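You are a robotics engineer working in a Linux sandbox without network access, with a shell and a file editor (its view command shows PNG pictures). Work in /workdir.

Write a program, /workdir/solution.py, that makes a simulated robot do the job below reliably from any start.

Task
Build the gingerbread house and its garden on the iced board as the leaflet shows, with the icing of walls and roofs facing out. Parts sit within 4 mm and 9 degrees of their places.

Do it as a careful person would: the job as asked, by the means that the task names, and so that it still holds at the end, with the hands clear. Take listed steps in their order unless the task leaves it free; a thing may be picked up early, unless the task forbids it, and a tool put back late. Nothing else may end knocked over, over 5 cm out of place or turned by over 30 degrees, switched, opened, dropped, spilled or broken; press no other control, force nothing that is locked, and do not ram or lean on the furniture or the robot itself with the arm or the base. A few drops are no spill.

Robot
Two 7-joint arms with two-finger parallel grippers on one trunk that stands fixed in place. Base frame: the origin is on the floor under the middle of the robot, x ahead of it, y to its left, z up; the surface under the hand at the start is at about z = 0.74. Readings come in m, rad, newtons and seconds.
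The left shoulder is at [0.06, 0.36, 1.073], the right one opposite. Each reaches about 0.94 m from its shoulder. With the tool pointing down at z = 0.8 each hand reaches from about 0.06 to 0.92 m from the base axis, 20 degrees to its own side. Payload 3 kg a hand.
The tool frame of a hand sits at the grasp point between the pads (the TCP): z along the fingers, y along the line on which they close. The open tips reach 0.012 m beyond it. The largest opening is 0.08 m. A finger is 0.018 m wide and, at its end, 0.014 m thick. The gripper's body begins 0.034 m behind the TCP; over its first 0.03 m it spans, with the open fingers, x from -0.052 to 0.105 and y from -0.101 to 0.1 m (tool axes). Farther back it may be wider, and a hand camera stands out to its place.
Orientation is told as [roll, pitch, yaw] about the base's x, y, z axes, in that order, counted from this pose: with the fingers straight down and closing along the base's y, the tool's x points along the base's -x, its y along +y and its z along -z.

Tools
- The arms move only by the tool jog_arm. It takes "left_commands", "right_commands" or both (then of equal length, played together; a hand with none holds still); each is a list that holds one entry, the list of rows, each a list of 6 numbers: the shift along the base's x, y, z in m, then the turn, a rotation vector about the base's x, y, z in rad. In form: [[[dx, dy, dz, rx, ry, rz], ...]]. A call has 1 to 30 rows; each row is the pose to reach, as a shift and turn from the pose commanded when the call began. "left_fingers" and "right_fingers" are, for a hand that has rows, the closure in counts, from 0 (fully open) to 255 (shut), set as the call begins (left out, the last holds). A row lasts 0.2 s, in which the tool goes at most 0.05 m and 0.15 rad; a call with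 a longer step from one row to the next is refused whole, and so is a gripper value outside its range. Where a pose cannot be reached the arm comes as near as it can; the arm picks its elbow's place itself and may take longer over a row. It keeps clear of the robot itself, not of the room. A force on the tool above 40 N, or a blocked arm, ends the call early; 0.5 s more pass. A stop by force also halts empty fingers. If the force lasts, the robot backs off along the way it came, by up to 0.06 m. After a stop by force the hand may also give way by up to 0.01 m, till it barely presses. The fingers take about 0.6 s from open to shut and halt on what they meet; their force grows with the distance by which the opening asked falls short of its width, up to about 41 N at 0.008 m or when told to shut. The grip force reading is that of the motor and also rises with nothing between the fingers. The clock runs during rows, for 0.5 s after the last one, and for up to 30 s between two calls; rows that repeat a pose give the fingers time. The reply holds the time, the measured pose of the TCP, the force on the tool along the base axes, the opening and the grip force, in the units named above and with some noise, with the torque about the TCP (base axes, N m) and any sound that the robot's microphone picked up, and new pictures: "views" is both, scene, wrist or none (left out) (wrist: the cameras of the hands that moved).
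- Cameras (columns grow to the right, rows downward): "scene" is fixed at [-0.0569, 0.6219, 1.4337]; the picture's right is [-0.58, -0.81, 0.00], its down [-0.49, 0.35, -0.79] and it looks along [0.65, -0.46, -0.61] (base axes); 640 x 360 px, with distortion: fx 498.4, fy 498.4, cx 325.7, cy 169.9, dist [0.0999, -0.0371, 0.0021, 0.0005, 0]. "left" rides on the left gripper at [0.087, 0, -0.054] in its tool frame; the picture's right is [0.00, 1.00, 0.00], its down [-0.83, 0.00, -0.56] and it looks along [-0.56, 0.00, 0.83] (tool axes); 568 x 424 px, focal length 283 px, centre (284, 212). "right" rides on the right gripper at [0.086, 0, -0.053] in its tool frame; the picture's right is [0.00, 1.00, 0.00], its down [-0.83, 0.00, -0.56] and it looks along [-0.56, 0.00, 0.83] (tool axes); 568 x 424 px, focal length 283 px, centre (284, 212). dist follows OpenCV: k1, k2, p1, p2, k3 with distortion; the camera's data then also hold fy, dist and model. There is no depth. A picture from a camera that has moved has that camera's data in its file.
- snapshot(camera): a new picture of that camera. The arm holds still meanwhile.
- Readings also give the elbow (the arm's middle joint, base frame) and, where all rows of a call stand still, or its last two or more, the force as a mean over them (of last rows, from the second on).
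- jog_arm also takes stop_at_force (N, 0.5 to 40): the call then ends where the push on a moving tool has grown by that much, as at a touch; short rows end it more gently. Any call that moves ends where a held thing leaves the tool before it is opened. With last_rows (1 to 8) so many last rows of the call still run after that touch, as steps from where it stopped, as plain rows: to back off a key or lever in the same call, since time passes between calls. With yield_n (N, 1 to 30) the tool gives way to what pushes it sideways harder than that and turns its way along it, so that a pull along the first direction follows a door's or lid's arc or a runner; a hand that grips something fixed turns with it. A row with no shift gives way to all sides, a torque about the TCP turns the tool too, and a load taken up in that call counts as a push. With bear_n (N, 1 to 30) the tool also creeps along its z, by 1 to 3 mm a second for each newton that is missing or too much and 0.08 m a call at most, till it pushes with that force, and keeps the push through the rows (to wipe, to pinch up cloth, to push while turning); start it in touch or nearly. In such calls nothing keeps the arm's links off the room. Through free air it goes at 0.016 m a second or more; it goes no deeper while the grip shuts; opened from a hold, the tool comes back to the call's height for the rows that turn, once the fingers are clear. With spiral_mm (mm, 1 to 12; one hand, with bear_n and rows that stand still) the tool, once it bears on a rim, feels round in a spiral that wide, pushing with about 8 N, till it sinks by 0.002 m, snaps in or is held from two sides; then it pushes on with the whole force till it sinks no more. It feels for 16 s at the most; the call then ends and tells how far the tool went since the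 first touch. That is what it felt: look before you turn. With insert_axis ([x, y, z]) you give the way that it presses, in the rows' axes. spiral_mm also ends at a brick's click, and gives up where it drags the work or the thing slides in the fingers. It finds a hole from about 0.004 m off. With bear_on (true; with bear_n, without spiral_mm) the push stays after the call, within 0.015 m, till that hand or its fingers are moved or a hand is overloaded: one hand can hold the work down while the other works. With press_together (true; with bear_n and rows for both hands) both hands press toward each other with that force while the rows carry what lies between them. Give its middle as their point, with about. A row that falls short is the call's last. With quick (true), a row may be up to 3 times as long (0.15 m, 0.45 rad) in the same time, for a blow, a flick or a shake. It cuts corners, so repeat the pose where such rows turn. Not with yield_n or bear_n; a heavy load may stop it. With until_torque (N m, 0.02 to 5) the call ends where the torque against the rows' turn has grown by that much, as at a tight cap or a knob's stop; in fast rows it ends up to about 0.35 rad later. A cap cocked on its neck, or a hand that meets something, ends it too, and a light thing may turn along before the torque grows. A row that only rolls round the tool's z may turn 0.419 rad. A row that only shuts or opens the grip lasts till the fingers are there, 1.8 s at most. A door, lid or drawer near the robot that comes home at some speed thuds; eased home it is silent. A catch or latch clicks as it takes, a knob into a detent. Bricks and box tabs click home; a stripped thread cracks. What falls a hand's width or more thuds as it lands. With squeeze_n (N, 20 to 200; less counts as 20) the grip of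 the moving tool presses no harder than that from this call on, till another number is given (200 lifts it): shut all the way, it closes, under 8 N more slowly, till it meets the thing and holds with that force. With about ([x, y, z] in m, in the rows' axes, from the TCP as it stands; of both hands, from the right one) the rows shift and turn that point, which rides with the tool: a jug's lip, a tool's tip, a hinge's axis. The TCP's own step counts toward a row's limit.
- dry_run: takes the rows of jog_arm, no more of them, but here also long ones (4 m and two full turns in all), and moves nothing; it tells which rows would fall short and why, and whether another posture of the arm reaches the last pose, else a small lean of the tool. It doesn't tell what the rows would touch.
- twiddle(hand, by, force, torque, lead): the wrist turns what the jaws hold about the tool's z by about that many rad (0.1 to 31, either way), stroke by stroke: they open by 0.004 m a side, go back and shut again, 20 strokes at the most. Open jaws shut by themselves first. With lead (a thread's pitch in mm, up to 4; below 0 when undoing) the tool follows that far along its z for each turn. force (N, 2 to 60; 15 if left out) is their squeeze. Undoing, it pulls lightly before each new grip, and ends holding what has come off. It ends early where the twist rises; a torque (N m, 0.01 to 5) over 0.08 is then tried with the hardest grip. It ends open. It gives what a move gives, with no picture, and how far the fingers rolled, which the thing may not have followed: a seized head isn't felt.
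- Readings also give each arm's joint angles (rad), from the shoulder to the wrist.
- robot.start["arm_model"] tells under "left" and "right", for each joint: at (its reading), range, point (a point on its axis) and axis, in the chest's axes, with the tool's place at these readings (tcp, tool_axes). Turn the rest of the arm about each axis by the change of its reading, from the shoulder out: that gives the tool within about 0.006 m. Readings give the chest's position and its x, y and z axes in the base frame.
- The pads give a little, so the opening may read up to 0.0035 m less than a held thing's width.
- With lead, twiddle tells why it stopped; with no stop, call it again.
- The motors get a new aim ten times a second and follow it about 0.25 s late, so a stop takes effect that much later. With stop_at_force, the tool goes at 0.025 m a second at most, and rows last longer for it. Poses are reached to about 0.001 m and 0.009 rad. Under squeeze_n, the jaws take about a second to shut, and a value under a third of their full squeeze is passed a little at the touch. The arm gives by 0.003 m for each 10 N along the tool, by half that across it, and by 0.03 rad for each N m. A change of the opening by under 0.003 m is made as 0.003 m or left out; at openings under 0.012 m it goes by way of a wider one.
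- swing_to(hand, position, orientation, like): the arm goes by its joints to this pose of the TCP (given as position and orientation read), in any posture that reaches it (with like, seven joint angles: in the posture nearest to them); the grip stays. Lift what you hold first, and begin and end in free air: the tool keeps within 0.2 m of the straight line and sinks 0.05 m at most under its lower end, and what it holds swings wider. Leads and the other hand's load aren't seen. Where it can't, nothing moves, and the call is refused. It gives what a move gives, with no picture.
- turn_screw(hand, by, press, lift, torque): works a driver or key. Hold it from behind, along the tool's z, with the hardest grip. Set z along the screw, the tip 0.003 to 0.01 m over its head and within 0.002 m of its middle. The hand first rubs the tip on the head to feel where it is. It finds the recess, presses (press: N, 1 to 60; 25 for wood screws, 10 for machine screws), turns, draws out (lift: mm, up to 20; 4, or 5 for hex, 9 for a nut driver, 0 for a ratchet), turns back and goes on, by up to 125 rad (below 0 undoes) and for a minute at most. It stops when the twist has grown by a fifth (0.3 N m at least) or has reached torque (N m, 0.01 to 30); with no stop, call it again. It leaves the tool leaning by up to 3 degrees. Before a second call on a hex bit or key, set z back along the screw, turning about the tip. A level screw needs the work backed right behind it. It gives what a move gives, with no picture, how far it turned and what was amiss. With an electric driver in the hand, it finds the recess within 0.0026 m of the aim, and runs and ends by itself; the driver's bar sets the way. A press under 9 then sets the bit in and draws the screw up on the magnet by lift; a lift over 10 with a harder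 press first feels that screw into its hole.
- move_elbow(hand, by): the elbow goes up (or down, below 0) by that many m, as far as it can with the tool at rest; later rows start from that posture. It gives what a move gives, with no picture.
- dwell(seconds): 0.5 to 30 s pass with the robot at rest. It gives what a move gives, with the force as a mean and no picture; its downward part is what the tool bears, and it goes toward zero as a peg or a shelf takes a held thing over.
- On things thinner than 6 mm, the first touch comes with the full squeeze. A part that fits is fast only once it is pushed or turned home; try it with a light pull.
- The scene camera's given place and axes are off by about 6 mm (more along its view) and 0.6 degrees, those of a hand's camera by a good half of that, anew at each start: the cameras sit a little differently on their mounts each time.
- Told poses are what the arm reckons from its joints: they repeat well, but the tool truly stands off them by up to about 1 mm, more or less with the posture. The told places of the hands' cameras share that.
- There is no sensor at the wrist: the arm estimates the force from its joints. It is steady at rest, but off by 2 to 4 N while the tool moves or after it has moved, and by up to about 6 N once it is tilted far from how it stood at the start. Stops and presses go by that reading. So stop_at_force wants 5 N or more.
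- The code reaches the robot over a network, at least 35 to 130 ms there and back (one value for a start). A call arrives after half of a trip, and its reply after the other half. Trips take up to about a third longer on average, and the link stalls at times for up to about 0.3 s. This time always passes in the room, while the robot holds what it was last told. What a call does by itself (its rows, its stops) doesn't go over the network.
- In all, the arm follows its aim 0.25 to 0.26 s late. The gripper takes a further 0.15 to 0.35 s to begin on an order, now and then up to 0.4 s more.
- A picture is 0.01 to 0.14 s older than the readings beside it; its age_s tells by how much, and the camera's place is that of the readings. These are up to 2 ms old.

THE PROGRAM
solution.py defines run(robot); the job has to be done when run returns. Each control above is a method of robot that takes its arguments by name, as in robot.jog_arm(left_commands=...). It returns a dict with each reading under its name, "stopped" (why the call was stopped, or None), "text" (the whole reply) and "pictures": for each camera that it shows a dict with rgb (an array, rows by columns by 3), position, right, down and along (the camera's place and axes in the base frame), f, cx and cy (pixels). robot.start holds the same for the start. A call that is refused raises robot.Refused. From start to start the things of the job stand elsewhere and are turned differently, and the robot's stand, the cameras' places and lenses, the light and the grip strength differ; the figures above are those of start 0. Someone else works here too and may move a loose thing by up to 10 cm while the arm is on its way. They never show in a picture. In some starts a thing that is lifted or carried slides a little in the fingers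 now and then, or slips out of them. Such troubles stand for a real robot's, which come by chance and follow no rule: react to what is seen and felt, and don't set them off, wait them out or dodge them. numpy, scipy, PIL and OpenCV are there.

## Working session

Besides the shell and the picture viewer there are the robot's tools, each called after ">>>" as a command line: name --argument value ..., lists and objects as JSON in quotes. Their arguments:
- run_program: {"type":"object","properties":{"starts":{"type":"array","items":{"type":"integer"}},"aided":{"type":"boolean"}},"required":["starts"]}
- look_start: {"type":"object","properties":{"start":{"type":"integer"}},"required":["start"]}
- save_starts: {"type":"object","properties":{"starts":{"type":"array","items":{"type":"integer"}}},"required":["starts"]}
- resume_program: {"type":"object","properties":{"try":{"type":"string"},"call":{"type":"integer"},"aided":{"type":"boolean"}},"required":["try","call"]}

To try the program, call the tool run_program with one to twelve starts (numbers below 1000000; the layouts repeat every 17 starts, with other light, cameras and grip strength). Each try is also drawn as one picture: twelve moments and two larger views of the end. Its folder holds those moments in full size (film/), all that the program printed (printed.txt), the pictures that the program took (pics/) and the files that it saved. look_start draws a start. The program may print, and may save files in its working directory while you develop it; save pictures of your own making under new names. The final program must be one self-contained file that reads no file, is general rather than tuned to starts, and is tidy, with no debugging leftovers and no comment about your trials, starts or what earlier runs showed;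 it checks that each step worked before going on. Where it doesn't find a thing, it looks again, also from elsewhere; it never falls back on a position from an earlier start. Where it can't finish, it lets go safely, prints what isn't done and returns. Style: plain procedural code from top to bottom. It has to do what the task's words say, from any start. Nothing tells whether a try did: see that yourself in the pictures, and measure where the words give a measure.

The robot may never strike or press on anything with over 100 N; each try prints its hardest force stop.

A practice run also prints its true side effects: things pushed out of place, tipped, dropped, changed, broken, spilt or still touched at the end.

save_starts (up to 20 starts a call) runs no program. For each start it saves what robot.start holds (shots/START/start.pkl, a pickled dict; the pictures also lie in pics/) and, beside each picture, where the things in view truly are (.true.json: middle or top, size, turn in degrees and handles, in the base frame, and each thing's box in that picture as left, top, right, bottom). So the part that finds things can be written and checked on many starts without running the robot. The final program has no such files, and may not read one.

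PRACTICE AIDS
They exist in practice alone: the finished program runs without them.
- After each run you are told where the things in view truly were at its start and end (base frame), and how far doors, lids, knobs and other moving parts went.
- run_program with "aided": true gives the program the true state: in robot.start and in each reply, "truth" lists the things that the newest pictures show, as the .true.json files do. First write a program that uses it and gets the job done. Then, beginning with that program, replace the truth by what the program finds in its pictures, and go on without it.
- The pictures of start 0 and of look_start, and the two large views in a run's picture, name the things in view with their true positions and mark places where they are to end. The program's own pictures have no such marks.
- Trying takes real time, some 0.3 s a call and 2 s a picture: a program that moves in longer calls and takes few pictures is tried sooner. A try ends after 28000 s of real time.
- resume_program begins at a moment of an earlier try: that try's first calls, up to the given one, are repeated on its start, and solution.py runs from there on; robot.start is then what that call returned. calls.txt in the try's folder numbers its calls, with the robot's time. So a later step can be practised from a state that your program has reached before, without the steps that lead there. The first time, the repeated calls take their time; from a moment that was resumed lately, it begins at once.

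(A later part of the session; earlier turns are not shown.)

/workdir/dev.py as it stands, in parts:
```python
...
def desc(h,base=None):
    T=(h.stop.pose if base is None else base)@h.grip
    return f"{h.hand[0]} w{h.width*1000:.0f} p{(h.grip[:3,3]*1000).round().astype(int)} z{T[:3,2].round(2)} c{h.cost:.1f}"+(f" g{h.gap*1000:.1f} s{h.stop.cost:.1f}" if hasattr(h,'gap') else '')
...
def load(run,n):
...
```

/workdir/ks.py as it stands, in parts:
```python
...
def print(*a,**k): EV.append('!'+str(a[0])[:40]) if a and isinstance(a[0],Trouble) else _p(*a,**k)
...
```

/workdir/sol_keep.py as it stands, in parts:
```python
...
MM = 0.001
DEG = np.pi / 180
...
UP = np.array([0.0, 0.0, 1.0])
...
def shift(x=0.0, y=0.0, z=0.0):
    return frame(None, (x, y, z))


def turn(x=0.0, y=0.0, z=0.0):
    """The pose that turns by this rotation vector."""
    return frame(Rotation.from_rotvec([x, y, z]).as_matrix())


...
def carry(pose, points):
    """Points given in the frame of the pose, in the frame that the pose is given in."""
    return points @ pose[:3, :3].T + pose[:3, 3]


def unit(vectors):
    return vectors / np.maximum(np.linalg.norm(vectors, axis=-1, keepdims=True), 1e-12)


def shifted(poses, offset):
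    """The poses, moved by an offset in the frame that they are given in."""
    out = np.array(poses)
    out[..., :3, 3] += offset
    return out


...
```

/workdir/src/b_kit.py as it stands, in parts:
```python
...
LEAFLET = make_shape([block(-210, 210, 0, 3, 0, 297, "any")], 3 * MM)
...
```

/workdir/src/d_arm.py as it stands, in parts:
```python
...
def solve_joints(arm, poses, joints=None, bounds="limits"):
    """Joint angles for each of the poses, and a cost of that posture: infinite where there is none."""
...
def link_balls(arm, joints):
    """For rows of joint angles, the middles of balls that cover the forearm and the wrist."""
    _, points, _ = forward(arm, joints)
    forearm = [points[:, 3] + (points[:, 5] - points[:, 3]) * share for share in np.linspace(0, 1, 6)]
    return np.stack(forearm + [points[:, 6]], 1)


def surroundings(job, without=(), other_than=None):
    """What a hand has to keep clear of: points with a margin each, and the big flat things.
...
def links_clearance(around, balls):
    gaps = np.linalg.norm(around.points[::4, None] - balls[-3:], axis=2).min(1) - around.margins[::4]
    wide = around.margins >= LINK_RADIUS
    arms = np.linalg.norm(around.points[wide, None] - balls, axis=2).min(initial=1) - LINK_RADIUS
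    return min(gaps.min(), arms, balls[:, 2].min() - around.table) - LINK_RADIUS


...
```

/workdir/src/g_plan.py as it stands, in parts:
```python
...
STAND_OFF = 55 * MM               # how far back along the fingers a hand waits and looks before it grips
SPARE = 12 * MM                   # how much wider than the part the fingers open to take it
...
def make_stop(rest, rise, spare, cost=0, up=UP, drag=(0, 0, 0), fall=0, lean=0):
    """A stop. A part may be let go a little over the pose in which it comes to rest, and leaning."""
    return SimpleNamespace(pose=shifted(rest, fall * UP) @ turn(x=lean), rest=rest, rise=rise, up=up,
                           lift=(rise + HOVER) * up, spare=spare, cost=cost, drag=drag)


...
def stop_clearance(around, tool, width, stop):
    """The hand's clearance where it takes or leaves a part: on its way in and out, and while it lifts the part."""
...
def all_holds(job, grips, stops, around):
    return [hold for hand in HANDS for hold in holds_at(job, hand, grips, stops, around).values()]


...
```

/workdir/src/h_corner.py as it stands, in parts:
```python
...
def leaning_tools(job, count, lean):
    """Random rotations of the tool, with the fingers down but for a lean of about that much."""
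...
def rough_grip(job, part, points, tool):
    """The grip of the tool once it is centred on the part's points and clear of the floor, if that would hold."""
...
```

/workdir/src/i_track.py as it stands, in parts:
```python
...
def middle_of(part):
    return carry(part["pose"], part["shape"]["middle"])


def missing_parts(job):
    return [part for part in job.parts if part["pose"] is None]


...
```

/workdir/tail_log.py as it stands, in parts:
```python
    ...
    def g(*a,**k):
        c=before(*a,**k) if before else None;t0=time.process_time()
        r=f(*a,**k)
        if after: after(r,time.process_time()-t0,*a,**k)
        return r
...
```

```bash
cd /workdir; cat src/j_work.py
```

```text
# ---------------------------------------------------------------------------------------------------
# Taking, passing and placing a part
# ---------------------------------------------------------------------------------------------------

ABOVE_MOUTH = 3 * MM              # where a part stops for a last look before it goes in
ABOVE_SEAT = 0.6 * MM             # where it is let go: a part that is pressed down springs over
PRESSED = 1 * MM                  # but a fir that hangs by its points would be dragged along by the opening fingers
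THIN = 7 * MM                     # a grip narrower than this is on a plate's faces
GIVE = 0.8 * MM                   # how much narrower a part looks in a light pinch
STIFFNESS = 26 / MM               # and the newtons by which it is squeezed thinner still
FEEL = np.array([(0, 0), (0, 1), (0, -1), (1, 0), (-1, 0), (0, 0), (1, 1), (-1, -1), (1, -1), (-1, 1),
                 (0, 2), (0, -2), (2, 0), (-2, 0), (3.5, 0), (-3.5, 0)]) * 0.9 * MM


def viewpoints_on(job, hold, shape, keep_off):
    """The free hand's viewpoints on the hold's stop, from another side than the camera of the hand that works there."""
    hand, stop = OTHER[hold.hand], hold.stop
    tool = stop.pose @ hold.grip
    target = carry(stop.pose, shape["middle"]) + stop.up * stop.rise / 2
    cameras = cameras_around(target, np.array([0.19, 0.24, 0.3, 0.38]))
    own = unit(target - (tool @ job.lens[hold.hand])[:3, 3])
    cost = 1.5 * (cameras.along @ own) ** 2 + 1.5 * np.abs(np.log(cameras.distance / 0.19)) + 0.1 * np.abs(cameras.roll)
    cost += np.abs(cameras.dip - 35 * DEG) + shape["plate"] * (1 - np.abs(cameras.along @ stop.pose[:3, 1]))
    wrist = link_balls(job.arms[hold.hand], hold.joints[None])[0, -1]
    cost += 4 * np.maximum(SIDE[hand] * (wrist[1] - cameras.poses[:, 1, 3]), 0)
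    points = carry(shifted(stop.pose, stop.up * (stop.rise + ABOVE_MOUTH)), shape["skin"][::7])
    points = np.vstack([points, points - stop.up * stop.rise])
    blockers = [(thing["shape"]["faces"], thing["pose"]) for thing in parts_near(job, target, 0.2)]
    hand_faces = [face for box in hand_boxes(hold.width) for face in box_faces(box)]
    blockers.append((hand_faces, shifted(tool, stop.up * stop.rise)))
    own_room = gather(job.table, room_taken(job, hold, shape))
    return viewpoints(job, hand, cameras, cost, points, blockers, [own_room, *keep_off])


def places_to_show(job, part, hold):
    """The hold itself and then, for a plate held by its faces, the same grip at some heights over its stop."""
    yield hold
    for height in (0.05, 0.09, 0.13) if hold.width < THIN else ():
        above = make_stop(shifted(hold.stop.pose, height * UP), 0, RELEASE)
        yield from holds_at(job, hold.hand, [hold], [above], surroundings(job, [part]), 2 * MM).values()


def watch(job, part, hold, before=()):
    """Aims the free hand's camera at the hold's stop, or over it if the part would be hidden there.

    While other holds come before that one, the hand rather waits than takes a poor viewpoint."""
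    hand, shape, poor = OTHER[hold.hand], part["shape"], []
    keep_off = [gather(job.table, room_taken(job, each, shape)) for each in (hold, *before)]
    for shown in places_to_show(job, part, hold):
        choices = viewpoints_on(job, shown, shape, keep_off)
        poor = poor or choices
        if aim_camera(job, hand, [each for each in choices if each.hidden < (0.6 if hold.width < THIN else 0.85)]):
            break
    else:
        shown = not before and aim_camera(job, hand, poor) and hold
    job.watching = shown and SimpleNamespace(hand=hand, aim=job.aim[hand], pose=hold.stop.pose,
                                             shown=None if shown is hold else shown.stop.pose)
    if not (job.watching or park(job, hand)):
        raise Blocked(f"the {hand} hand cannot make way")


def is_watching(job, hold):
    now = job.watching
    return (now and now.hand == OTHER[hold.hand] and gap_between(now.pose, hold.stop.pose)[0] < 0.01
            and gap_between(now.aim, job.aim[now.hand])[0] < 0.01)


def is_hidden(part, view):
    return pixel_index(view, carry(part["pose"], part["shape"]["skin"]))[1].mean() < 0.3


def swung_poses(job, shape, pose, tool, views):
    """By its colour, the poses to which a held part has most likely swung between the pads."""
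    moves = np.tile(np.eye(4), (4000, 1, 1))
    moves[:, :3, :3] = Rotation.from_euler("y", job.random.uniform(-np.pi, np.pi, (len(moves), 1))).as_matrix()
    moves[:, [0, 2], 3] = job.random.normal(0, 7 * MM, (len(moves), 2))
    poses = tool @ moves @ inverse(tool) @ pose
    return distinct(shape, poses, colour_score(shape, poses, views, 80, 0.7)[0], 5, 5 * MM)


def fit_held(job, hand, views, felt=False):
    """Fits the part that the hand holds. It may have slid and turned between the pads.

    The hand's own camera sees a plate edge on. That view alone can't tell how far it has slid.
    Where the part was felt to go into its seat, it takes a sure fit to say otherwise."""
    part, shape = job.held[hand], job.held[hand]["shape"]
    squeezed = GIVE + min(grip_force(job, hand), SQUEEZE) / STIFFNESS
    if job.width[hand] < THIN:
        squeezed = max(job.width[hand] - job.reading[hand + "_opening"], -0.5 * MM)
    shape = squashed(shape, inverse(job.in_hand[hand]), 1 - squeezed / job.width[hand])
    tool = shifted(tool_pose(job, hand), job.sag[hand])
    play = 1 if job.width[hand] < THIN else 3
    spread = np.array([4 * MM, play * 0.3 * MM, 4 * MM, play * 0.005, 0.07, play * 0.005])
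    pose, views = tool @ job.in_hand[hand], [in_scene(job, view, [part]) for view in views]
    blind = job.width[hand] < THIN and is_hidden(part, views[1])
    fit = tracked_fit(job, shape, pose, views, spread, tool, 0 if blind else 20)
    if fit.sureness < SURE and not blind:
        swung = max((tracked_fit(job, shape, start, views, spread, tool, 4)
                     for start in swung_poses(job, shape, pose, tool, views)), key=lambda each: each.sureness * each.merit)
        fit = swung if swung.sureness > SURE and is_better(swung, fit, 0.15, 1.25) else fit
    if felt and fit.sureness < SURE and fit.colour > 0.5:
        return
    if is_doubtful(fit):
        raise Trouble(f"the {part['kind']} is not seen well in the {hand} hand")
    part["pose"], job.in_hand[hand] = fit.pose, inverse(tool) @ fit.pose


def both_views(job, hand):
    return [on_board(job, take_view(job, each)) for each in (hand, OTHER[hand])]


def measure_held(job, hand, felt=False):
    """Sees with both cameras where the held part is against the board. Gives the views."""
    views = both_views(job, hand)
    job.sag[hand] = views[0]["sag"]
    fit_held(job, hand, views, felt)
    return views


def measure_at(job, part, hold):
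    """Measures the held part over the hold's stop. If it is hidden there, it is first held up to the watching hand."""
    hand, hover = hold.hand, shifted(hold.stop.pose, hold.stop.lift)
    if not is_watching(job, hold):
        watch(job, part, hold)
    shown = job.watching.shown if job.watching else None
    if shown is not None and try_travel(job, hand, shown @ inverse(job.in_hand[hand])):
        measure_held(job, hand)
        travel(job, hand, hover @ inverse(job.in_hand[hand]))
    measure_held(job, hand)


def sees_load(job, hand):
    """Looks at the held part, wherever the hand is. Gives whether it was seen."""
    part = job.held[hand]
    try:
        measure_at(job, part, SimpleNamespace(hand=hand, grip=inverse(job.in_hand[hand]), width=job.width[hand], cost=0,
                                              joints=joint_angles(job, hand), stop=make_stop(part["pose"], 0, RELEASE)))
    except Trouble as trouble:
        print(trouble)
        return False
    return True


def squeeze(job, hand, shape, width, least):
    """Closes the fingers on a part of about that width. Gives the opening at which they hold it, or 0.

    Only a plate's faces bear the whole squeeze. Elsewhere the fingers go just far enough to press lightly.
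    They make no step under 3 mm, so they come to a slightly narrower opening by way of a wider one."""
    if width < THIN:
        return set_opening(job, hand, 0)
    under, stride, enough = (2 * MM, 1.2 * MM, 2) if "soft" in shape else (3.5 * MM, 3.2 * MM, 4)
    for count, opening in enumerate(np.arange(width - under, least - under, -stride)):
        if count and stride < 3 * MM:
            set_opening(job, hand, opening + 7 * MM)
        set_opening(job, hand, opening)
        if grip_force(job, hand) > enough:
            return job.reading[hand + "_opening"]
    return 0


def ease_grip(job, hand):
    """Lets a hand hold its part lightly, for the squeezes of two hands add up."""
    if grip_force(job, hand) > 14:
        set_opening(job, hand, job.reading[hand + "_opening"] - 0.9 * MM)


def close_on(job, part, hold, tool):
    """Comes in along the fingers, with care, and shuts them on the part."""
    hand = hold.hand
    stopped = follow(job, hand, [tool @ shift(z=-35 * MM), tool @ shift(z=-15 * MM)], 5 * MM, stop_at_force=TOUCH)
    stopped = stopped or follow(job, hand, [tool], 2 * MM, stop_at_force=TOUCH)
    if stopped and gap_between(job.aim[hand], tool)[0] < 4 * MM:
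        stopped = follow(job, hand, [job.aim[hand] @ shift(z=-0.7 * MM)], 2 * MM)
    if not stopped:
        if job.held[OTHER[hand]] is part:
            ease_grip(job, OTHER[hand])
        low, high = hold.width + np.array((-20, 20) if hasattr(hold, "rough") else (-7.5, 2.5)) * MM
        low = max(low, 2.5 * MM)
        if low < squeeze(job, hand, part["shape"], hold.width, low) < high:
            short = (inverse(tool_pose(job, hand)) @ tool)[:3, 3] * (1, 0, 1)
            job.held[hand], job.width[hand], job.sag[hand] = part, hold.width, np.zeros(3)
            job.in_hand[hand] = shifted(inverse(hold.grip), short)
            return
        stopped = f"the fingers shut to {job.reading[hand + '_opening'] / MM:.0f} mm"
        set_opening(job, hand, free_opening(part["shape"], hold.grip, hold.width, SPARE))
    follow(job, hand, [tool @ shift(z=-STAND_OFF)], 10 * MM)
    raise Trouble(f"the {hand} hand did not get hold of the {part['kind']}: {stopped}")


def approach(job, part, hold, pose):
    """Takes the hand to where it waits before it grips the part at this pose, with the fingers just wide enough."""
    opening = free_opening(part["shape"], hold.grip, hold.width, hold.stop.spare if hasattr(hold, "stop") else SPARE)
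    travel(job, hold.hand, pose @ hold.grip @ shift(z=-STAND_OFF), opening)


def seen_change(job, part, hand):
    """How the resting part truly lies against its known pose, as the hand sees it from close by.

    If the view speaks against that pose, it is trouble. But not for a second time, when a look all round has found
    the part there again."""
    shape, views = part["shape"], [in_scene(job, take_view(job, hand), [part])]
    spread = np.array([2 * MM, 2 * MM, 0.5 * MM, 0.015, 0.015, 0.03])
    fit = tracked_fit(job, shape, part["pose"], views, spread, shift(*middle_of(part)), 6)
    if is_doubtful(fit) or misfit(shape, fit.pose, part["pose"])[0] > 5 * MM:
        if np.linalg.norm(part.get("doubted", 0) - middle_of(part)) < 2 * MM:
            return np.eye(4)
        part["doubted"] = middle_of(part)
        raise Trouble(f"the {part['kind']} is not seen where it was")
    change = fit.pose @ inverse(part["pose"])
    return shift(*carry(change, middle_of(part)) - middle_of(part)) if is_round(shape) else change


def feel_along(job, hand, poses, step, force=TOUCH):
    """Moves a hand with its load till it touches something. The free hand makes way if the arms come too close."""
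    other, stopped = OTHER[hand], follow(job, hand, poses, step, stop_at_force=force)
    if stopped == OUT_OF_REACH and "other arm" in job.reading["text"]:
        job.setbacks[other] += [job.aim[other]] * 2
        if park(job, other):
            stopped = follow(job, hand, poses[-1:], step, stop_at_force=force)
    return stopped


def take(job, part, hold):
    """Looks at the resting part, grips it and lifts it."""
    hand, stop = hold.hand, hold.stop
    change = seen_change(job, part, hand)
    part["pose"] = change @ part["pose"]
    close_on(job, part, hold, change @ stop.pose @ hold.grip)
    stopped = feel_along(job, hand, [shifted(job.aim[hand], stop.lift)], 5 * MM, 2 * TOUCH)
    if stopped:
        let_go(job, hand, RELEASE)
        raise Trouble(f"the {part['kind']} is stuck: {stopped}")


def let_go(job, hand, spare):
    """Opens the fingers a little, and draws them back. A plate first comes to rest between fingers that stand ajar."""
    shape, job.held[hand] = job.held[hand]["shape"], None
    if job.width[hand] < THIN:
        set_opening(job, hand, job.width[hand] + RELEASE / 2)
    set_opening(job, hand, free_opening(shape, inverse(job.in_hand[hand]), job.width[hand], spare))
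    follow(job, hand, [job.aim[hand] @ shift(z=-STAND_OFF)], 8 * MM)


def set_down(job, hand):
    """Lowers the held part onto a free spot of the table, however it hangs in the fingers, and lets go."""
    if not job.held[OTHER[hand]]:
        park(job, OTHER[hand])
    any(try_travel(job, hand, shifted(tool, HOVER * UP)) for tool in laying_poses(job, hand))
    part, tips = job.held[hand], carry(job.aim[hand], box_corners(hand_boxes(job.width[hand] + SPARE)))
    height = min(lowest_corner(part["shape"], part["pose"][None])[0], tips[:, 2].min() - 1 * MM) - job.table
    follow(job, hand, [shifted(job.aim[hand], (1 * MM - height) * UP)], 2 * MM, stop_at_force=TOUCH)
    let_go(job, hand, SPARE)


def hand_over(job, part, giver, taker, meeting):
    """Passes the part from the giving hand to the taker's hold."""
    park(job, taker.hand)
    travel(job, giver, meeting @ inverse(job.in_hand[giver]))
    approach(job, part, taker, meeting)
    job.sag[giver] = np.zeros(3)
    fit_held(job, giver, [take_view(job, hand) for hand in (giver, taker.hand)])
    if not hands_fit_together(SimpleNamespace(grip=inverse(job.in_hand[giver]), width=job.width[giver]), taker):
        raise Trouble(f"the {part['kind']} has slid in the {giver} hand")
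    close_on(job, part, taker, part["pose"] @ taker.grip)
    let_go(job, giver, SPARE)
    park(job, giver)


def bring_to(job, hand, stop, offset, around):
    """The tool's pose that brings the held part to the stop, with an offset. The hand first turns, if that is worth it."""
    part = job.held[hand]
    seat = nearest_twin(part["shape"], part["pose"], stop.pose)
    angle = gap_between(seat, part["pose"])[1]
    if angle > 14 * DEG or stop_clearance(around, seat @ inverse(job.in_hand[hand]), job.width[hand], stop) < -1 * MM:
        raise Trouble(f"the {part['kind']} has slid too far in the {hand} hand")
    if angle * part["shape"]["radius"] > 0.4 * MM:
        follow(job, hand, [frame(seat[:3, :3], part["pose"][:3, 3] + 1 * MM * UP) @ inverse(job.in_hand[hand])], 5 * MM)
    return frame(job.aim[hand][:3, :3], tool_pose(job, hand)[:3, 3] + seat[:3, 3] + offset - part["pose"][:3, 3])


def put(job, part, hold):
    """Carries the part to the hold's stop, sets it in by sight and touch, and lets go."""
    hand, stop, shape = hold.hand, hold.stop, part["shape"]
    travel(job, hand, shifted(stop.pose, stop.lift) @ inverse(job.in_hand[hand]))
    measure_at(job, part, hold)
    around, drop = surroundings(job, [part]), stop.up * (stop.rise + ABOVE_MOUTH)
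    short = -PRESSED if "pointed" in shape and hold.width > THIN else ABOVE_SEAT
    for count, feel in enumerate(FEEL @ turn(z=-heading_of(stop.pose))[:2, :3]):
        if count % 5 == 2 or job.watching and not is_watching(job, hold):
            measure_at(job, part, hold)
        for _ in range(3):
            feel_along(job, hand, [bring_to(job, hand, stop, drop + feel, around)], 4 * MM)
            measure_held(job, hand)
            if corner_gap(shape, part["pose"], shifted(stop.pose, drop + feel)) < 2 * MM:
                break
        above = bring_to(job, hand, stop, drop + feel, around)
        if feel_along(job, hand, [above, shifted(above, short * stop.up - drop)], 2 * MM):
            follow(job, hand, [shifted(job.aim[hand], short * UP)], 2 * MM)
        views = measure_held(job, hand, corner_gap(shape, part["pose"], stop.pose) < 2.5 * MM)
        if is_home(part, stop):
            roomy = stop_clearance(around, job.aim[hand], hold.width, make_stop(stop.pose, 0, SPARE)) > 2.5 * MM
            let_go(job, hand, SPARE if roomy else RELEASE)
            part["pose"] = stop.rest if is_round(shape) else part["pose"]
            return
        glance_over(job, views)
        feel_along(job, hand, [shifted(above, 2 * MM * stop.up)], 5 * MM, 2 * TOUCH)
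        if job.doubts:
            break
    job.doubts = job.doubts or [stop.pose[:3, 3]]
    raise Trouble(f"the {part['kind']} does not go in")


def corner_gap(shape, pose, goal):
    """The farthest that any corner of the part is from where it should be."""
    corners = [carry(each, shape["corners"]) for each in (pose, nearest_twin(shape, pose, goal))]
    return np.linalg.norm(corners[0] - corners[1], axis=1).max()


def is_home(part, stop):
    """Whether the held part may be let go at the stop. What is halfway into its slot or hole drops in by itself.

    A gumdrop's lean is hard to see, so it is judged by its foot."""
    shape, pose = part["shape"], part["pose"]
    if is_round(shape):
        return np.linalg.norm((pose - stop.pose)[:3, 3]) < 4 * MM and corner_gap(shape, pose, stop.pose) < 7 * MM
    return corner_gap(shape, pose, stop.pose) < (4.8 * MM if shape["plate"] and stop.rise == SLOT_DEPTH else 3.5 * MM)


def check_placed(job, part, hand):
    """Sees how the part that was just let go has come to rest, and whether its neighbours have stayed."""
    views = both_views(job, hand)
    if part["shape"]["plate"] and is_hidden(part, in_scene(job, views[1], [part])):
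        views = look_around(job, middle_of(part), ((-60, 40), (0, 50))) or views
    fit = tracked_fit(job, part["shape"], part["pose"], [in_scene(job, view, [part]) for view in views],
                      np.repeat([2 * MM, 0.04], 3), shift(*middle_of(part)), 8)
    if is_round(part["shape"]) and fit.sureness < CERTAIN and corner_gap(part["shape"], fit.pose, part["pose"]) > 2.5 * MM:
        raise Dropped(f"the {part['kind']} may have tipped over")
    if is_doubtful(fit, SURE):
        raise Trouble(f"the {part['kind']} is not seen well where it was let go")
    part["pose"] = settled(job, part["shape"], fit.pose)
    glance_over(job, views)


def move_part(job, part, plan):
    """Makes one leg of the part's way. Holds and viewpoints that led to trouble are noted as setbacks."""
    hand = plan.first.hand
    try:
        if not job.held[hand]:
            for each in HANDS:
                if is_twisted(job, each):
                    park(job, each)
            approach(job, part, plan.first, plan.first.stop.pose)
            if plan.last:
                watch(job, part, plan.last, [plan.first])
            elif not park(job, OTHER[hand]):
                raise Blocked(f"the {OTHER[hand]} hand cannot make way")
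            take(job, part, plan.first)
        if plan.last:
            put(job, part, plan.last)
            check_placed(job, part, hand)
        elif hasattr(plan.first, "rough"):
            set_down(job, hand)
        else:
            hand_over(job, part, hand, plan.taker, plan.meeting)
    except Trouble:
        job.setbacks[hand] += [hold.stop.pose @ hold.grip for hold in (plan.first, plan.last) if hasattr(hold, "stop")]
        job.setbacks[OTHER[hand]].append(job.aim[OTHER[hand]])
        job.watching = None
        raise


def push(job, part, plan):
    """Slides the part along the table with a finger."""
    hand = plan.hand
    park(job, OTHER[hand])
    travel(job, hand, plan.start @ shift(z=-STAND_OFF), plan.opening)
    follow(job, hand, [plan.start, shifted(plan.start, plan.stroke)], 3 * MM, stop_at_force=TOUCH)
    follow(job, hand, [shifted(job.aim[hand], -0.1 * plan.stroke) @ shift(z=-STAND_OFF)], 8 * MM)
    part["pose"] = shifted(part["pose"], plan.stroke)
    return True
```

```bash
cd /workdir; export OMP_NUM_THREADS=1 OPENBLAS_NUM_THREADS=1; sed -n 85,102p src/b_kit.py; cat > t101.py <<'E'
from dev import *
import sys
for run,n in (('045_start189','0362_plan'),('029_start139','0269_plan')):
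  job,vs,d=load(run,n)
  part=[p for p in job.parts if p['kind']=='chimney'][0]
  print(part['pose'])
  arm=job.arms['left'];m=middle_of(part);lim=arm['limits'].copy()
  out=unit((m-arm['points'][0])*(1,1,0))
  points = carry(part["pose"], np.vstack([part["shape"]["edges"][::2, :3], part["shape"]["skin"]]))
  around = surroundings(job, [part])
  stops = [make_stop(part["pose"], 10 * MM, spare, cost) for spare, cost in ((SPARE, 0), (6 * MM, 1))]
  t=time.time();grips=[]
  for _ in range(5):
    tools = turn(*np.cross(out,UP)*42*DEG)@leaning_tools(job, 6000, 0.15)
    tools[:, :3, 3] = job.random.choice(points, len(tools))
    tools[:, :3, 3] -= tools[:, :3, 2] * job.random.uniform(0, 7 * MM, (len(tools), 1))
    grips += [grip for grip in (rough_grip(job, part, points, tool) for tool in tools) if grip]
  print(len(grips),time.time()-t)
  ds=np.array([np.linalg.norm((part['pose']@g.grip)[:3,3]-arm['points'][0]) for g in grips]);print(np.sort(ds)[:20])
  for el,w in ((0.66,0.2),(0.55,0.2),(0.55,0.0),(0.5,-0.3)):
    arm['limits']=lim.copy();arm['limits'][3,0]=el;arm['limits'][5,0]=w
    holds=all_holds(job,grips,stops,around);print(el,w,len(holds))
    for h in sorted(holds,key=lambda h:h.cost)[:4]: print('   ',desc(h),h.joints.round(2))
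E
timeout 500 python t101.py
```

```text
            for a in np.arange(0, 180, 30) * DEG]
    return make_shape([block(-62.5, 62.5, -3, 3, 0, 62, "brown"), prism([polygon(10.5, 20, 0, 31)], -17, -3, "white")],
                      colour="brown", plate=False, pinches=knob + both_sides((0, 0, 0, 62), (25, 0, 25, 62)),
                      twins=[np.eye(4), shift(z=62 * MM) @ turn(y=np.pi)], rests=[ICING_UP], icing=2 * MM)


def chimney():
    """The chimney is soft: a full squeeze would dent it."""
    body = prism([mirrored([(0, 9)] + notch(0, 0, 9)[3:] + [(13, 0), (13, 36), (0, 36)])], -11, 11, "brown")
    pinches = across((13, 10), (13, 19), (13.7, 36.5))
    pinches += [((0, -y, z), (0, y, z)) for y, z in ((11, 19), (11.7, 36.5))] + [((0, 0, 0), (0, 0, 39.7))]
    return make_shape([body, block(-13.7, 13.7, -11.7, 11.7, 36, 39.7, "white")], colour="brown", plate=False,
                      pinches=pinches, twins=[np.eye(4), ABOUT_FACE], rests=[np.eye(4)], soft=True)


def rack_shape(x0, x1):
    rails = [block(x0, x1, -10, -4, 0, 12, "brown"), block(x0, x1, 4, 10, 0, 12, "brown")]
    return make_shape(rails + [block(x0, x1, -4, 4, 0, 4, "brown")], 2 * MM)
[[-0.971 -0.238 -0.     0.955]
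 [ 0.238 -0.971 -0.     0.357]
 [-0.    -0.     1.     0.739]
 [ 0.     0.     0.     1.   ]]
477 5.885052680969238
[0.923 0.924 0.924 0.924 0.925 0.925 0.925 0.925 0.925 0.925 0.925 0.925 0.925 0.925 0.925 0.925 0.925 0.925 0.926 0.926]
0.66 0.2 0
0.55 0.2 0
0.55 0.0 0
0.5 -0.3 0
[[-0.068 -0.998 -0.     0.917]
 [ 0.998 -0.068 -0.     0.288]
 [ 0.    -0.     1.     0.739]
 [ 0.     0.     0.     1.   ]]
762 6.082341909408569
[0.891 0.891 0.891 0.892 0.892 0.892 0.892 0.892 0.892 0.892 0.892 0.893 0.893 0.893 0.893 0.893 0.893 0.893 0.893 0.893]
0.66 0.2 0
0.55 0.2 0
0.55 0.0 0
0.5 -0.3 0
```

```bash
cd /workdir; export OMP_NUM_THREADS=1 OPENBLAS_NUM_THREADS=1; cat > t101.py <<'E'
from dev import *
import sys
for run,n in (('045_start189','0362_plan'),('029_start139','0269_plan')):
  job,vs,d=load(run,n)
  part=[p for p in job.parts if p['kind']=='chimney'][0]
  print(part['pose'])
  arm=job.arms['left'];m=middle_of(part);lim=arm['limits'].copy()
  out=unit((m-arm['points'][0])*(1,1,0))
  points = carry(part["pose"], np.vstack([part["shape"]["edges"][::2, :3], part["shape"]["skin"]]))
  around = surroundings(job, [part])
  print('missing',missing_parts(job),around.table)
  stops = [make_stop(part["pose"], 10 * MM, spare, cost) for spare, cost in ((SPARE, 0), (6 * MM, 1))]
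  t=time.time();grips=[]
  for _ in range(5):
    tools = turn(*np.cross(out,UP)*42*DEG)@leaning_tools(job, 6000, 0.15)
    tools[:, :3, 3] = job.random.choice(points, len(tools))
    tools[:, :3, 3] -= tools[:, :3, 2] * job.random.uniform(0, 7 * MM, (len(tools), 1))
    grips += [grip for grip in (rough_grip(job, part, points, tool) for tool in tools) if grip]
  T=np.array([part['pose']@g.grip for g in grips])
  for el,w in ((0.66,0.2),(0.5,-0.3)):
    arm['limits']=lim.copy();arm['limits'][3,0]=el;arm['limits'][5,0]=w
    j,c=solve_joints(arm,T);ok=np.flatnonzero(np.isfinite(c));print(el,w,len(grips),'ik',len(ok))
    for k in ok[:12]:
        print('  ',T[k,:3,2].round(2),T[k,:3,0].round(2),T[k,:3,3].round(3),j[k].round(2),'w',round(grips[k].width*1000),'clr',round(stop_clearance(around,T[k],grips[k].width,stops[0])*1000,1),round(links_clearance(around,link_balls(arm,j[k:k+1])[0])*1000),np.isfinite(solve_joints(arm,np.array([T[k]@shift(z=-STAND_OFF),shifted(T[k],stops[0].lift)]),j[[k,k]])[1]))
  for p in job.parts:
    if p['pose'] is not None and np.linalg.norm(middle_of(p)-m)<0.25: print(p['kind'],middle_of(p).round(3))
E
timeout 500 python t101.py
```

```text
[[-0.971 -0.238 -0.     0.955]
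 [ 0.238 -0.971 -0.     0.357]
 [-0.    -0.     1.     0.739]
 [ 0.     0.     0.     1.   ]]
missing [] 0.7392932446590799
0.66 0.2 477 ik 58
   [ 0.7   0.14 -0.71] [0.6  0.43 0.68] [0.949 0.355 0.775] [ 0.07  1.48 -0.17  0.71 -0.27  0.2  -2.28] w 38 clr -19.0 -50 [False False]
   [ 0.62  0.02 -0.78] [-0.57 -0.67 -0.47] [0.948 0.354 0.774] [ 0.01  1.48 -0.02  0.66 -0.03  0.33  0.79] w 40 clr -16.6 -42 [False  True]
   [ 0.64 -0.21 -0.74] [-0.73  0.16 -0.67] [0.938 0.362 0.78 ] [-0.1   1.37  0.2   0.86  0.36  0.25 -0.68] w 24 clr -30.4 -13 [False  True]
   [ 0.65  0.25 -0.71] [ 0.75 -0.36  0.56] [0.94  0.359 0.769] [ 0.11  1.44 -0.25  0.77 -0.44  0.27 -2.88] w 33 clr -19.2 -57 [False  True]
   [ 0.65 -0.13 -0.75] [ 0.75 -0.04  0.66] [0.937 0.361 0.78 ] [-0.07  1.36  0.14  0.89  0.24  0.2  -3.54] w 25 clr -26.6 -21 [False  True]
   [ 0.64  0.13 -0.76] [-0.62 -0.49 -0.61] [0.947 0.354 0.776] [ 0.06  1.46 -0.12  0.71 -0.21  0.29  0.83] w 37 clr -21.8 -53 [False  True]
   [ 0.52 -0.01 -0.85] [-0.79  0.35 -0.5 ] [0.939 0.36  0.785] [-0.    1.39  0.01  0.74  0.02  0.46 -0.38] w 24 clr -28.8 -34 [ True  True]
   [ 0.58  0.1  -0.81] [-0.8   0.27 -0.54] [0.938 0.359 0.782] [ 0.04  1.37 -0.08  0.83 -0.16  0.33 -0.06] w 24 clr -22.1 -46 [ True  True]
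   [ 0.6   0.02 -0.8 ] [ 0.76 -0.33  0.57] [0.941 0.36  0.776] [ 0.01  1.4  -0.01  0.79 -0.03  0.3  -3.44] w 26 clr -22.2 -37 [False  True]
   [ 0.53 -0.18 -0.83] [-0.81  0.21 -0.56] [0.939 0.361 0.78 ] [-0.06  1.43  0.1   0.68  0.26  0.5  -0.53] w 24 clr -28.7 -16 [ True  True]
   [ 0.67  0.2  -0.71] [0.68 0.21 0.7 ] [0.948 0.355 0.776] [ 0.08  1.47 -0.21  0.7  -0.34  0.26 -2.4 ] w 34 clr -20.2 -56 [False  True]
   [ 0.59 -0.04 -0.81] [ 0.77 -0.29  0.57] [0.938 0.361 0.781] [-0.02  1.37  0.03  0.83  0.06  0.31 -3.52] w 24 clr -25.3 -31 [False  True]
0.5 -0.3 477 ik 180
   [ 0.76  0.06 -0.65] [-0.59  0.49 -0.65] [0.941 0.359 0.773] [ 0.06  1.44 -0.13  0.86 -0.07 -0.01 -0.31] w 32 clr -18.6 -42 [ True  True]
   [ 0.69  0.01 -0.72] [-0.7  -0.24 -0.67] [0.938 0.357 0.779] [ 0.01  1.37 -0.02  0.91 -0.03  0.1   0.29] w 28 clr -17.9 -38 [ True  True]
   [ 0.65  0.15 -0.75] [0.75 0.07 0.66] [0.954 0.357 0.783] [ 0.05  1.52 -0.13  0.59 -0.22  0.35 -2.75] w 32 clr -21.4 -51 [ True  True]
   [ 0.7   0.14 -0.71] [0.6  0.43 0.68] [0.949 0.355 0.775] [ 0.07  1.48 -0.18  0.71 -0.25  0.2  -2.29] w 38 clr -19.0 -50 [ True  True]
   [ 0.81 -0.12 -0.57] [ 0.56 -0.11  0.82] [0.946 0.359 0.78 ] [-0.16  1.51  0.37  0.8  -0.07 -0.07 -3.55] w 25 clr -23.2 -24 [ True  True]
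   [ 0.62  0.02 -0.78] [-0.57 -0.67 -0.47] [0.948 0.354 0.774] [ 0.01  1.48 -0.02  0.66 -0.03  0.33  0.79] w 40 clr -16.6 -42 [ True  True]
   [ 0.72  0.11 -0.69] [ 0.69 -0.25  0.68] [0.951 0.357 0.779] [ 0.06  1.49 -0.16  0.71 -0.19  0.16 -3.06] w 28 clr -15.5 -48 [ True  True]
   [ 0.64 -0.21 -0.74] [-0.73  0.16 -0.67] [0.938 0.362 0.78 ] [-0.1   1.37  0.2   0.86  0.36  0.25 -0.68] w 24 clr -30.4 -13 [ True  True]
   [ 0.65  0.25 -0.71] [ 0.75 -0.36  0.56] [0.94  0.359 0.769] [ 0.11  1.44 -0.25  0.77 -0.43  0.27 -2.88] w 33 clr -19.2 -57 [ True  True]
   [ 0.78  0.24 -0.58] [0.56 0.18 0.81] [0.948 0.355 0.778] [ 0.18  1.51 -0.5   0.75 -0.42  0.08 -2.06] w 34 clr -14.3 -63 [ True  True]
   [ 0.65 -0.13 -0.75] [ 0.75 -0.04  0.66] [0.937 0.361 0.78 ] [-0.07  1.36  0.15  0.89  0.24  0.2  -3.54] w 25 clr -26.6 -21 [ True  True]
   [ 0.77  0.15 -0.62] [-0.59 -0.22 -0.78] [0.955 0.357 0.778] [ 0.09  1.57 -0.29  0.6  -0.22  0.12  0.73] w 34 clr -19.1 -49 [ True  True]
chimney [0.955 0.357 0.759]
tall fir tip [0.755 0.485 0.789]
[[-0.068 -0.998 -0.     0.917]
 [ 0.998 -0.068 -0.     0.288]
 [ 0.    -0.     1.     0.739]
 [ 0.     0.     0.     1.   ]]
missing [] 0.7390999184920812
0.66 0.2 762 ik 283
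   [ 0.51  0.36 -0.78] [0.63 0.46 0.63] [0.909 0.282 0.777] [ 0.23  1.29 -0.19  0.92 -0.61  0.54 -1.82] w 36 clr -26.9 -59 [ True  True]
   [ 0.46 -0.11 -0.88] [-0.69  0.58 -0.43] [0.914 0.287 0.785] [ 0.06  1.26  0.04  0.96  0.1   0.45 -0.67] w 36 clr -27.4 -12 [ True  True]
   [ 0.49 -0.02 -0.87] [-0.82  0.33 -0.47] [0.912 0.289 0.779] [ 0.09  1.25 -0.01  1.   -0.03  0.37 -0.23] w 35 clr -27.5 -24 [ True  True]
   [ 0.48 -0.1  -0.87] [0.87 0.13 0.47] [0.926 0.289 0.782] [ 0.06  1.33  0.03  0.83  0.09  0.46 -3.04] w 28 clr -13.2 -12 [ True  True]
   [ 0.46 -0.11 -0.88] [-0.78  0.43 -0.46] [0.917 0.287 0.783] [ 0.06  1.28  0.03  0.92  0.1   0.46 -0.49] w 36 clr -27.5 -14 [ True  True]
   [ 0.59 -0.22 -0.78] [-0.71  0.32 -0.62] [0.918 0.287 0.778] [-0.    1.28  0.17  1.03  0.31  0.21 -0.69] w 35 clr -27.2 -18 [False  True]
   [ 0.49  0.17 -0.85] [0.34 0.87 0.37] [0.914 0.285 0.772] [ 0.16  1.3  -0.11  0.92 -0.31  0.45 -1.62] w 39 clr -23.0 -45 [ True  True]
   [ 0.52  0.13 -0.85] [-0.81 -0.24 -0.53] [0.918 0.288 0.776] [ 0.15  1.3  -0.1   0.92 -0.27  0.42  0.65] w 32 clr -12.4 -38 [ True  True]
   [ 0.47 -0.14 -0.87] [-0.69  0.56 -0.45] [0.915 0.288 0.778] [ 0.05  1.28  0.05  0.94  0.15  0.43 -0.7 ] w 37 clr -27.3 -16 [ True  True]
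   [ 0.55  0.04 -0.83] [-0.66  0.64 -0.4 ] [0.917 0.284 0.776] [ 0.13  1.27 -0.07  1.   -0.15  0.3  -0.42] w 41 clr -27.4 -36 [ True  True]
   [ 0.43 -0.01 -0.9 ] [ 0.9  -0.1   0.43] [0.917 0.288 0.781] [ 0.09  1.3  -0.01  0.87 -0.04  0.53 -3.13] w 31 clr -15.1 -20 [ True  True]
   [ 0.61  0.18 -0.77] [-0.79  0.07 -0.61] [0.904 0.286 0.782] [ 0.22  1.21 -0.23  1.13 -0.45  0.22  0.62] w 28 clr -27.5 -42 [False  True]
0.5 -0.3 762 ik 664
   [ 0.51  0.36 -0.78] [0.63 0.46 0.63] [0.909 0.282 0.777] [ 0.23  1.29 -0.19  0.92 -0.61  0.54 -1.82] w 36 clr -26.9 -59 [ True  True]
   [ 0.64  0.01 -0.77] [0.77 0.1  0.63] [0.905 0.287 0.779] [ 0.13  1.22 -0.09  1.17 -0.12  0.07 -2.79] w 28 clr -27.4 -32 [ True  True]
   [ 0.65  0.09 -0.76] [0.75 0.09 0.65] [0.902 0.286 0.782] [ 0.2   1.21 -0.21  1.18 -0.32  0.08 -2.52] w 28 clr -27.4 -36 [ True  True]
   [ 0.7   0.09 -0.71] [0.61 0.45 0.65] [0.904 0.284 0.777] [ 0.24  1.24 -0.28  1.18 -0.31 -0.01 -2.07] w 33 clr -27.5 -40 [ True  True]
   [ 0.69  0.08 -0.72] [-0.71 -0.08 -0.7 ] [0.916 0.288 0.776] [ 0.2   1.29 -0.23  1.08 -0.29  0.04  0.62] w 28 clr -26.6 -43 [ True  True]
   [ 0.34 -0.   -0.94] [-0.84  0.45 -0.31] [0.915 0.289 0.77 ] [ 0.09  1.42 -0.01  0.63 -0.03  0.74 -0.35] w 37 clr -27.4 -21 [ True  True]
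   [ 0.46 -0.11 -0.88] [-0.69  0.58 -0.43] [0.914 0.287 0.785] [ 0.06  1.26  0.04  0.96  0.1   0.45 -0.67] w 36 clr -27.4 -12 [ True  True]
   [ 0.49 -0.02 -0.87] [-0.82  0.33 -0.47] [0.912 0.289 0.779] [ 0.09  1.25 -0.01  1.   -0.03  0.37 -0.23] w 35 clr -27.5 -24 [ True  True]
   [ 0.48 -0.1  -0.87] [0.87 0.13 0.47] [0.926 0.289 0.782] [ 0.06  1.33  0.03  0.83  0.09  0.46 -3.04] w 28 clr -13.2 -12 [ True  True]
   [ 0.6   0.05 -0.8 ] [0.8  0.06 0.6 ] [0.905 0.287 0.78 ] [ 0.15  1.21 -0.11  1.14 -0.2   0.17 -2.73] w 28 clr -27.5 -35 [ True  True]
   [ 0.66 -0.18 -0.73] [-0.74  0.02 -0.68] [0.918 0.288 0.779] [-0.01  1.29  0.19  1.07  0.26  0.06 -0.38] w 32 clr -27.4 -23 [ True  True]
   [ 0.79 -0.21 -0.58] [ 0.54 -0.22  0.81] [0.9   0.291 0.779] [-0.19  1.32  0.39  1.22 -0.17 -0.25 -3.55] w 30 clr -27.1 -23 [False  True]
door gable [0.855 0.244 0.795]
ridge [0.71  0.245 0.762]
chimney [0.917 0.288 0.759]
tall fir foot [0.78  0.385 0.787]
tall fir tip [0.855 0.384 0.789]
```

```bash
cd /workdir; export OMP_NUM_THREADS=1 OPENBLAS_NUM_THREADS=1; cat > t102.py <<'E'
from dev import *
for run,n in (('045_start189','0362_plan'),('029_start139','0269_plan')):
  job,vs,d=load(run,n)
  print(job.leaflet['pose'],LEAFLET['box'],job.board['pose'][:3,3])
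  for f in job.fixtures[2:]: print(f['pose'][:3,3],f['shape']['box'].ravel())
E
python t102.py; ls runs/045_start189 runs/045_start189/film | tail -30; grep -n "LEAFLET *=" -A4 src/b_kit.py
```

```text
[[ 0.052  0.866  0.497  0.82 ]
 [-0.999  0.045  0.027  0.111]
 [ 0.001 -0.498  0.867  0.74 ]
 [ 0.     0.     0.     1.   ]] [[-0.21   0.     0.   ]
 [ 0.21   0.003  0.297]] [0.619 0.101 0.761]
[ 0.755 -0.144  0.739] [-0.07  -0.01   0.     0.171  0.01   0.012]
[0.754 0.345 0.739] [-0.175 -0.01   0.     0.07   0.01   0.012]
[0.61  0.346 0.739] [-0.066 -0.01   0.     0.066  0.01   0.012]
[0.68  0.346 0.739] [-0.175 -0.01   0.     0.064  0.01   0.012]
[ 0.68  -0.144  0.739] [-0.064 -0.01   0.     0.171  0.01   0.012]
[ 0.61  -0.119  0.739] [-0.043 -0.01   0.     0.153  0.01   0.012]
[ 0.54  -0.309  0.739] [-0.018 -0.01   0.     0.018  0.01   0.012]
[[ 0.102  0.862  0.496  0.935]
 [-0.995  0.088  0.052 -0.024]
 [ 0.001 -0.499  0.867  0.739]
 [ 0.     0.     0.     1.   ]] [[-0.21   0.     0.   ]
 [ 0.21   0.003  0.297]] [ 0.719 -0.001  0.761]
[ 0.855 -0.245  0.739] [-0.07  -0.01   0.     0.171  0.01   0.012]
[0.855 0.244 0.739] [-0.175 -0.01   0.     0.07   0.01   0.012]
[0.71  0.245 0.739] [-0.066 -0.01   0.     0.066  0.01   0.012]
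[ 0.779 -0.245  0.739] [-0.064 -0.01   0.     0.171  0.01   0.012]
[0.78  0.245 0.739] [-0.175 -0.01   0.     0.064  0.01   0.012]
[ 0.71  -0.33   0.739] [-0.153 -0.01   0.     0.043  0.01   0.012]
[ 0.639 -0.41   0.739] [-0.018 -0.01   0.     0.018  0.01   0.012]
d0752_plan.pkl
d0771_near.pkl
d0771_plan.pkl
d0771_trouble.pkl
d0788_near.pkl
d0788_plan.pkl
d0788_trouble.pkl
d0805_near.pkl
d0805_trouble.pkl
d0828_end.pkl
film
film.png
log.txt
pics
printed.txt
solution.py

runs/045_start189/film:
00_0s.png
01_37s.png
02_96s.png
03_173s.png
04_278s.png
05_389s.png
06_599s.png
07_867s.png
08_1078s.png
09_1260s.png
10_1574s.png
11_1804s.png
108:LEAFLET = make_shape([block(-210, 210, 0, 3, 0, 297, "any")], 3 * MM)
109-LEAFLET_LEAN = turn(z=-90 * DEG) @ turn(x=-30 * DEG)
110-LEAFLET_BOUND = shift(0.13, 0, -BOARD_HEIGHT) @ LEAFLET_LEAN    # the leaflet stands no nearer to the board than this
111-UNSEEN_HEIGHT = 0.11                                            # nothing else on the table is taller than this
112-SHAPES = {
```

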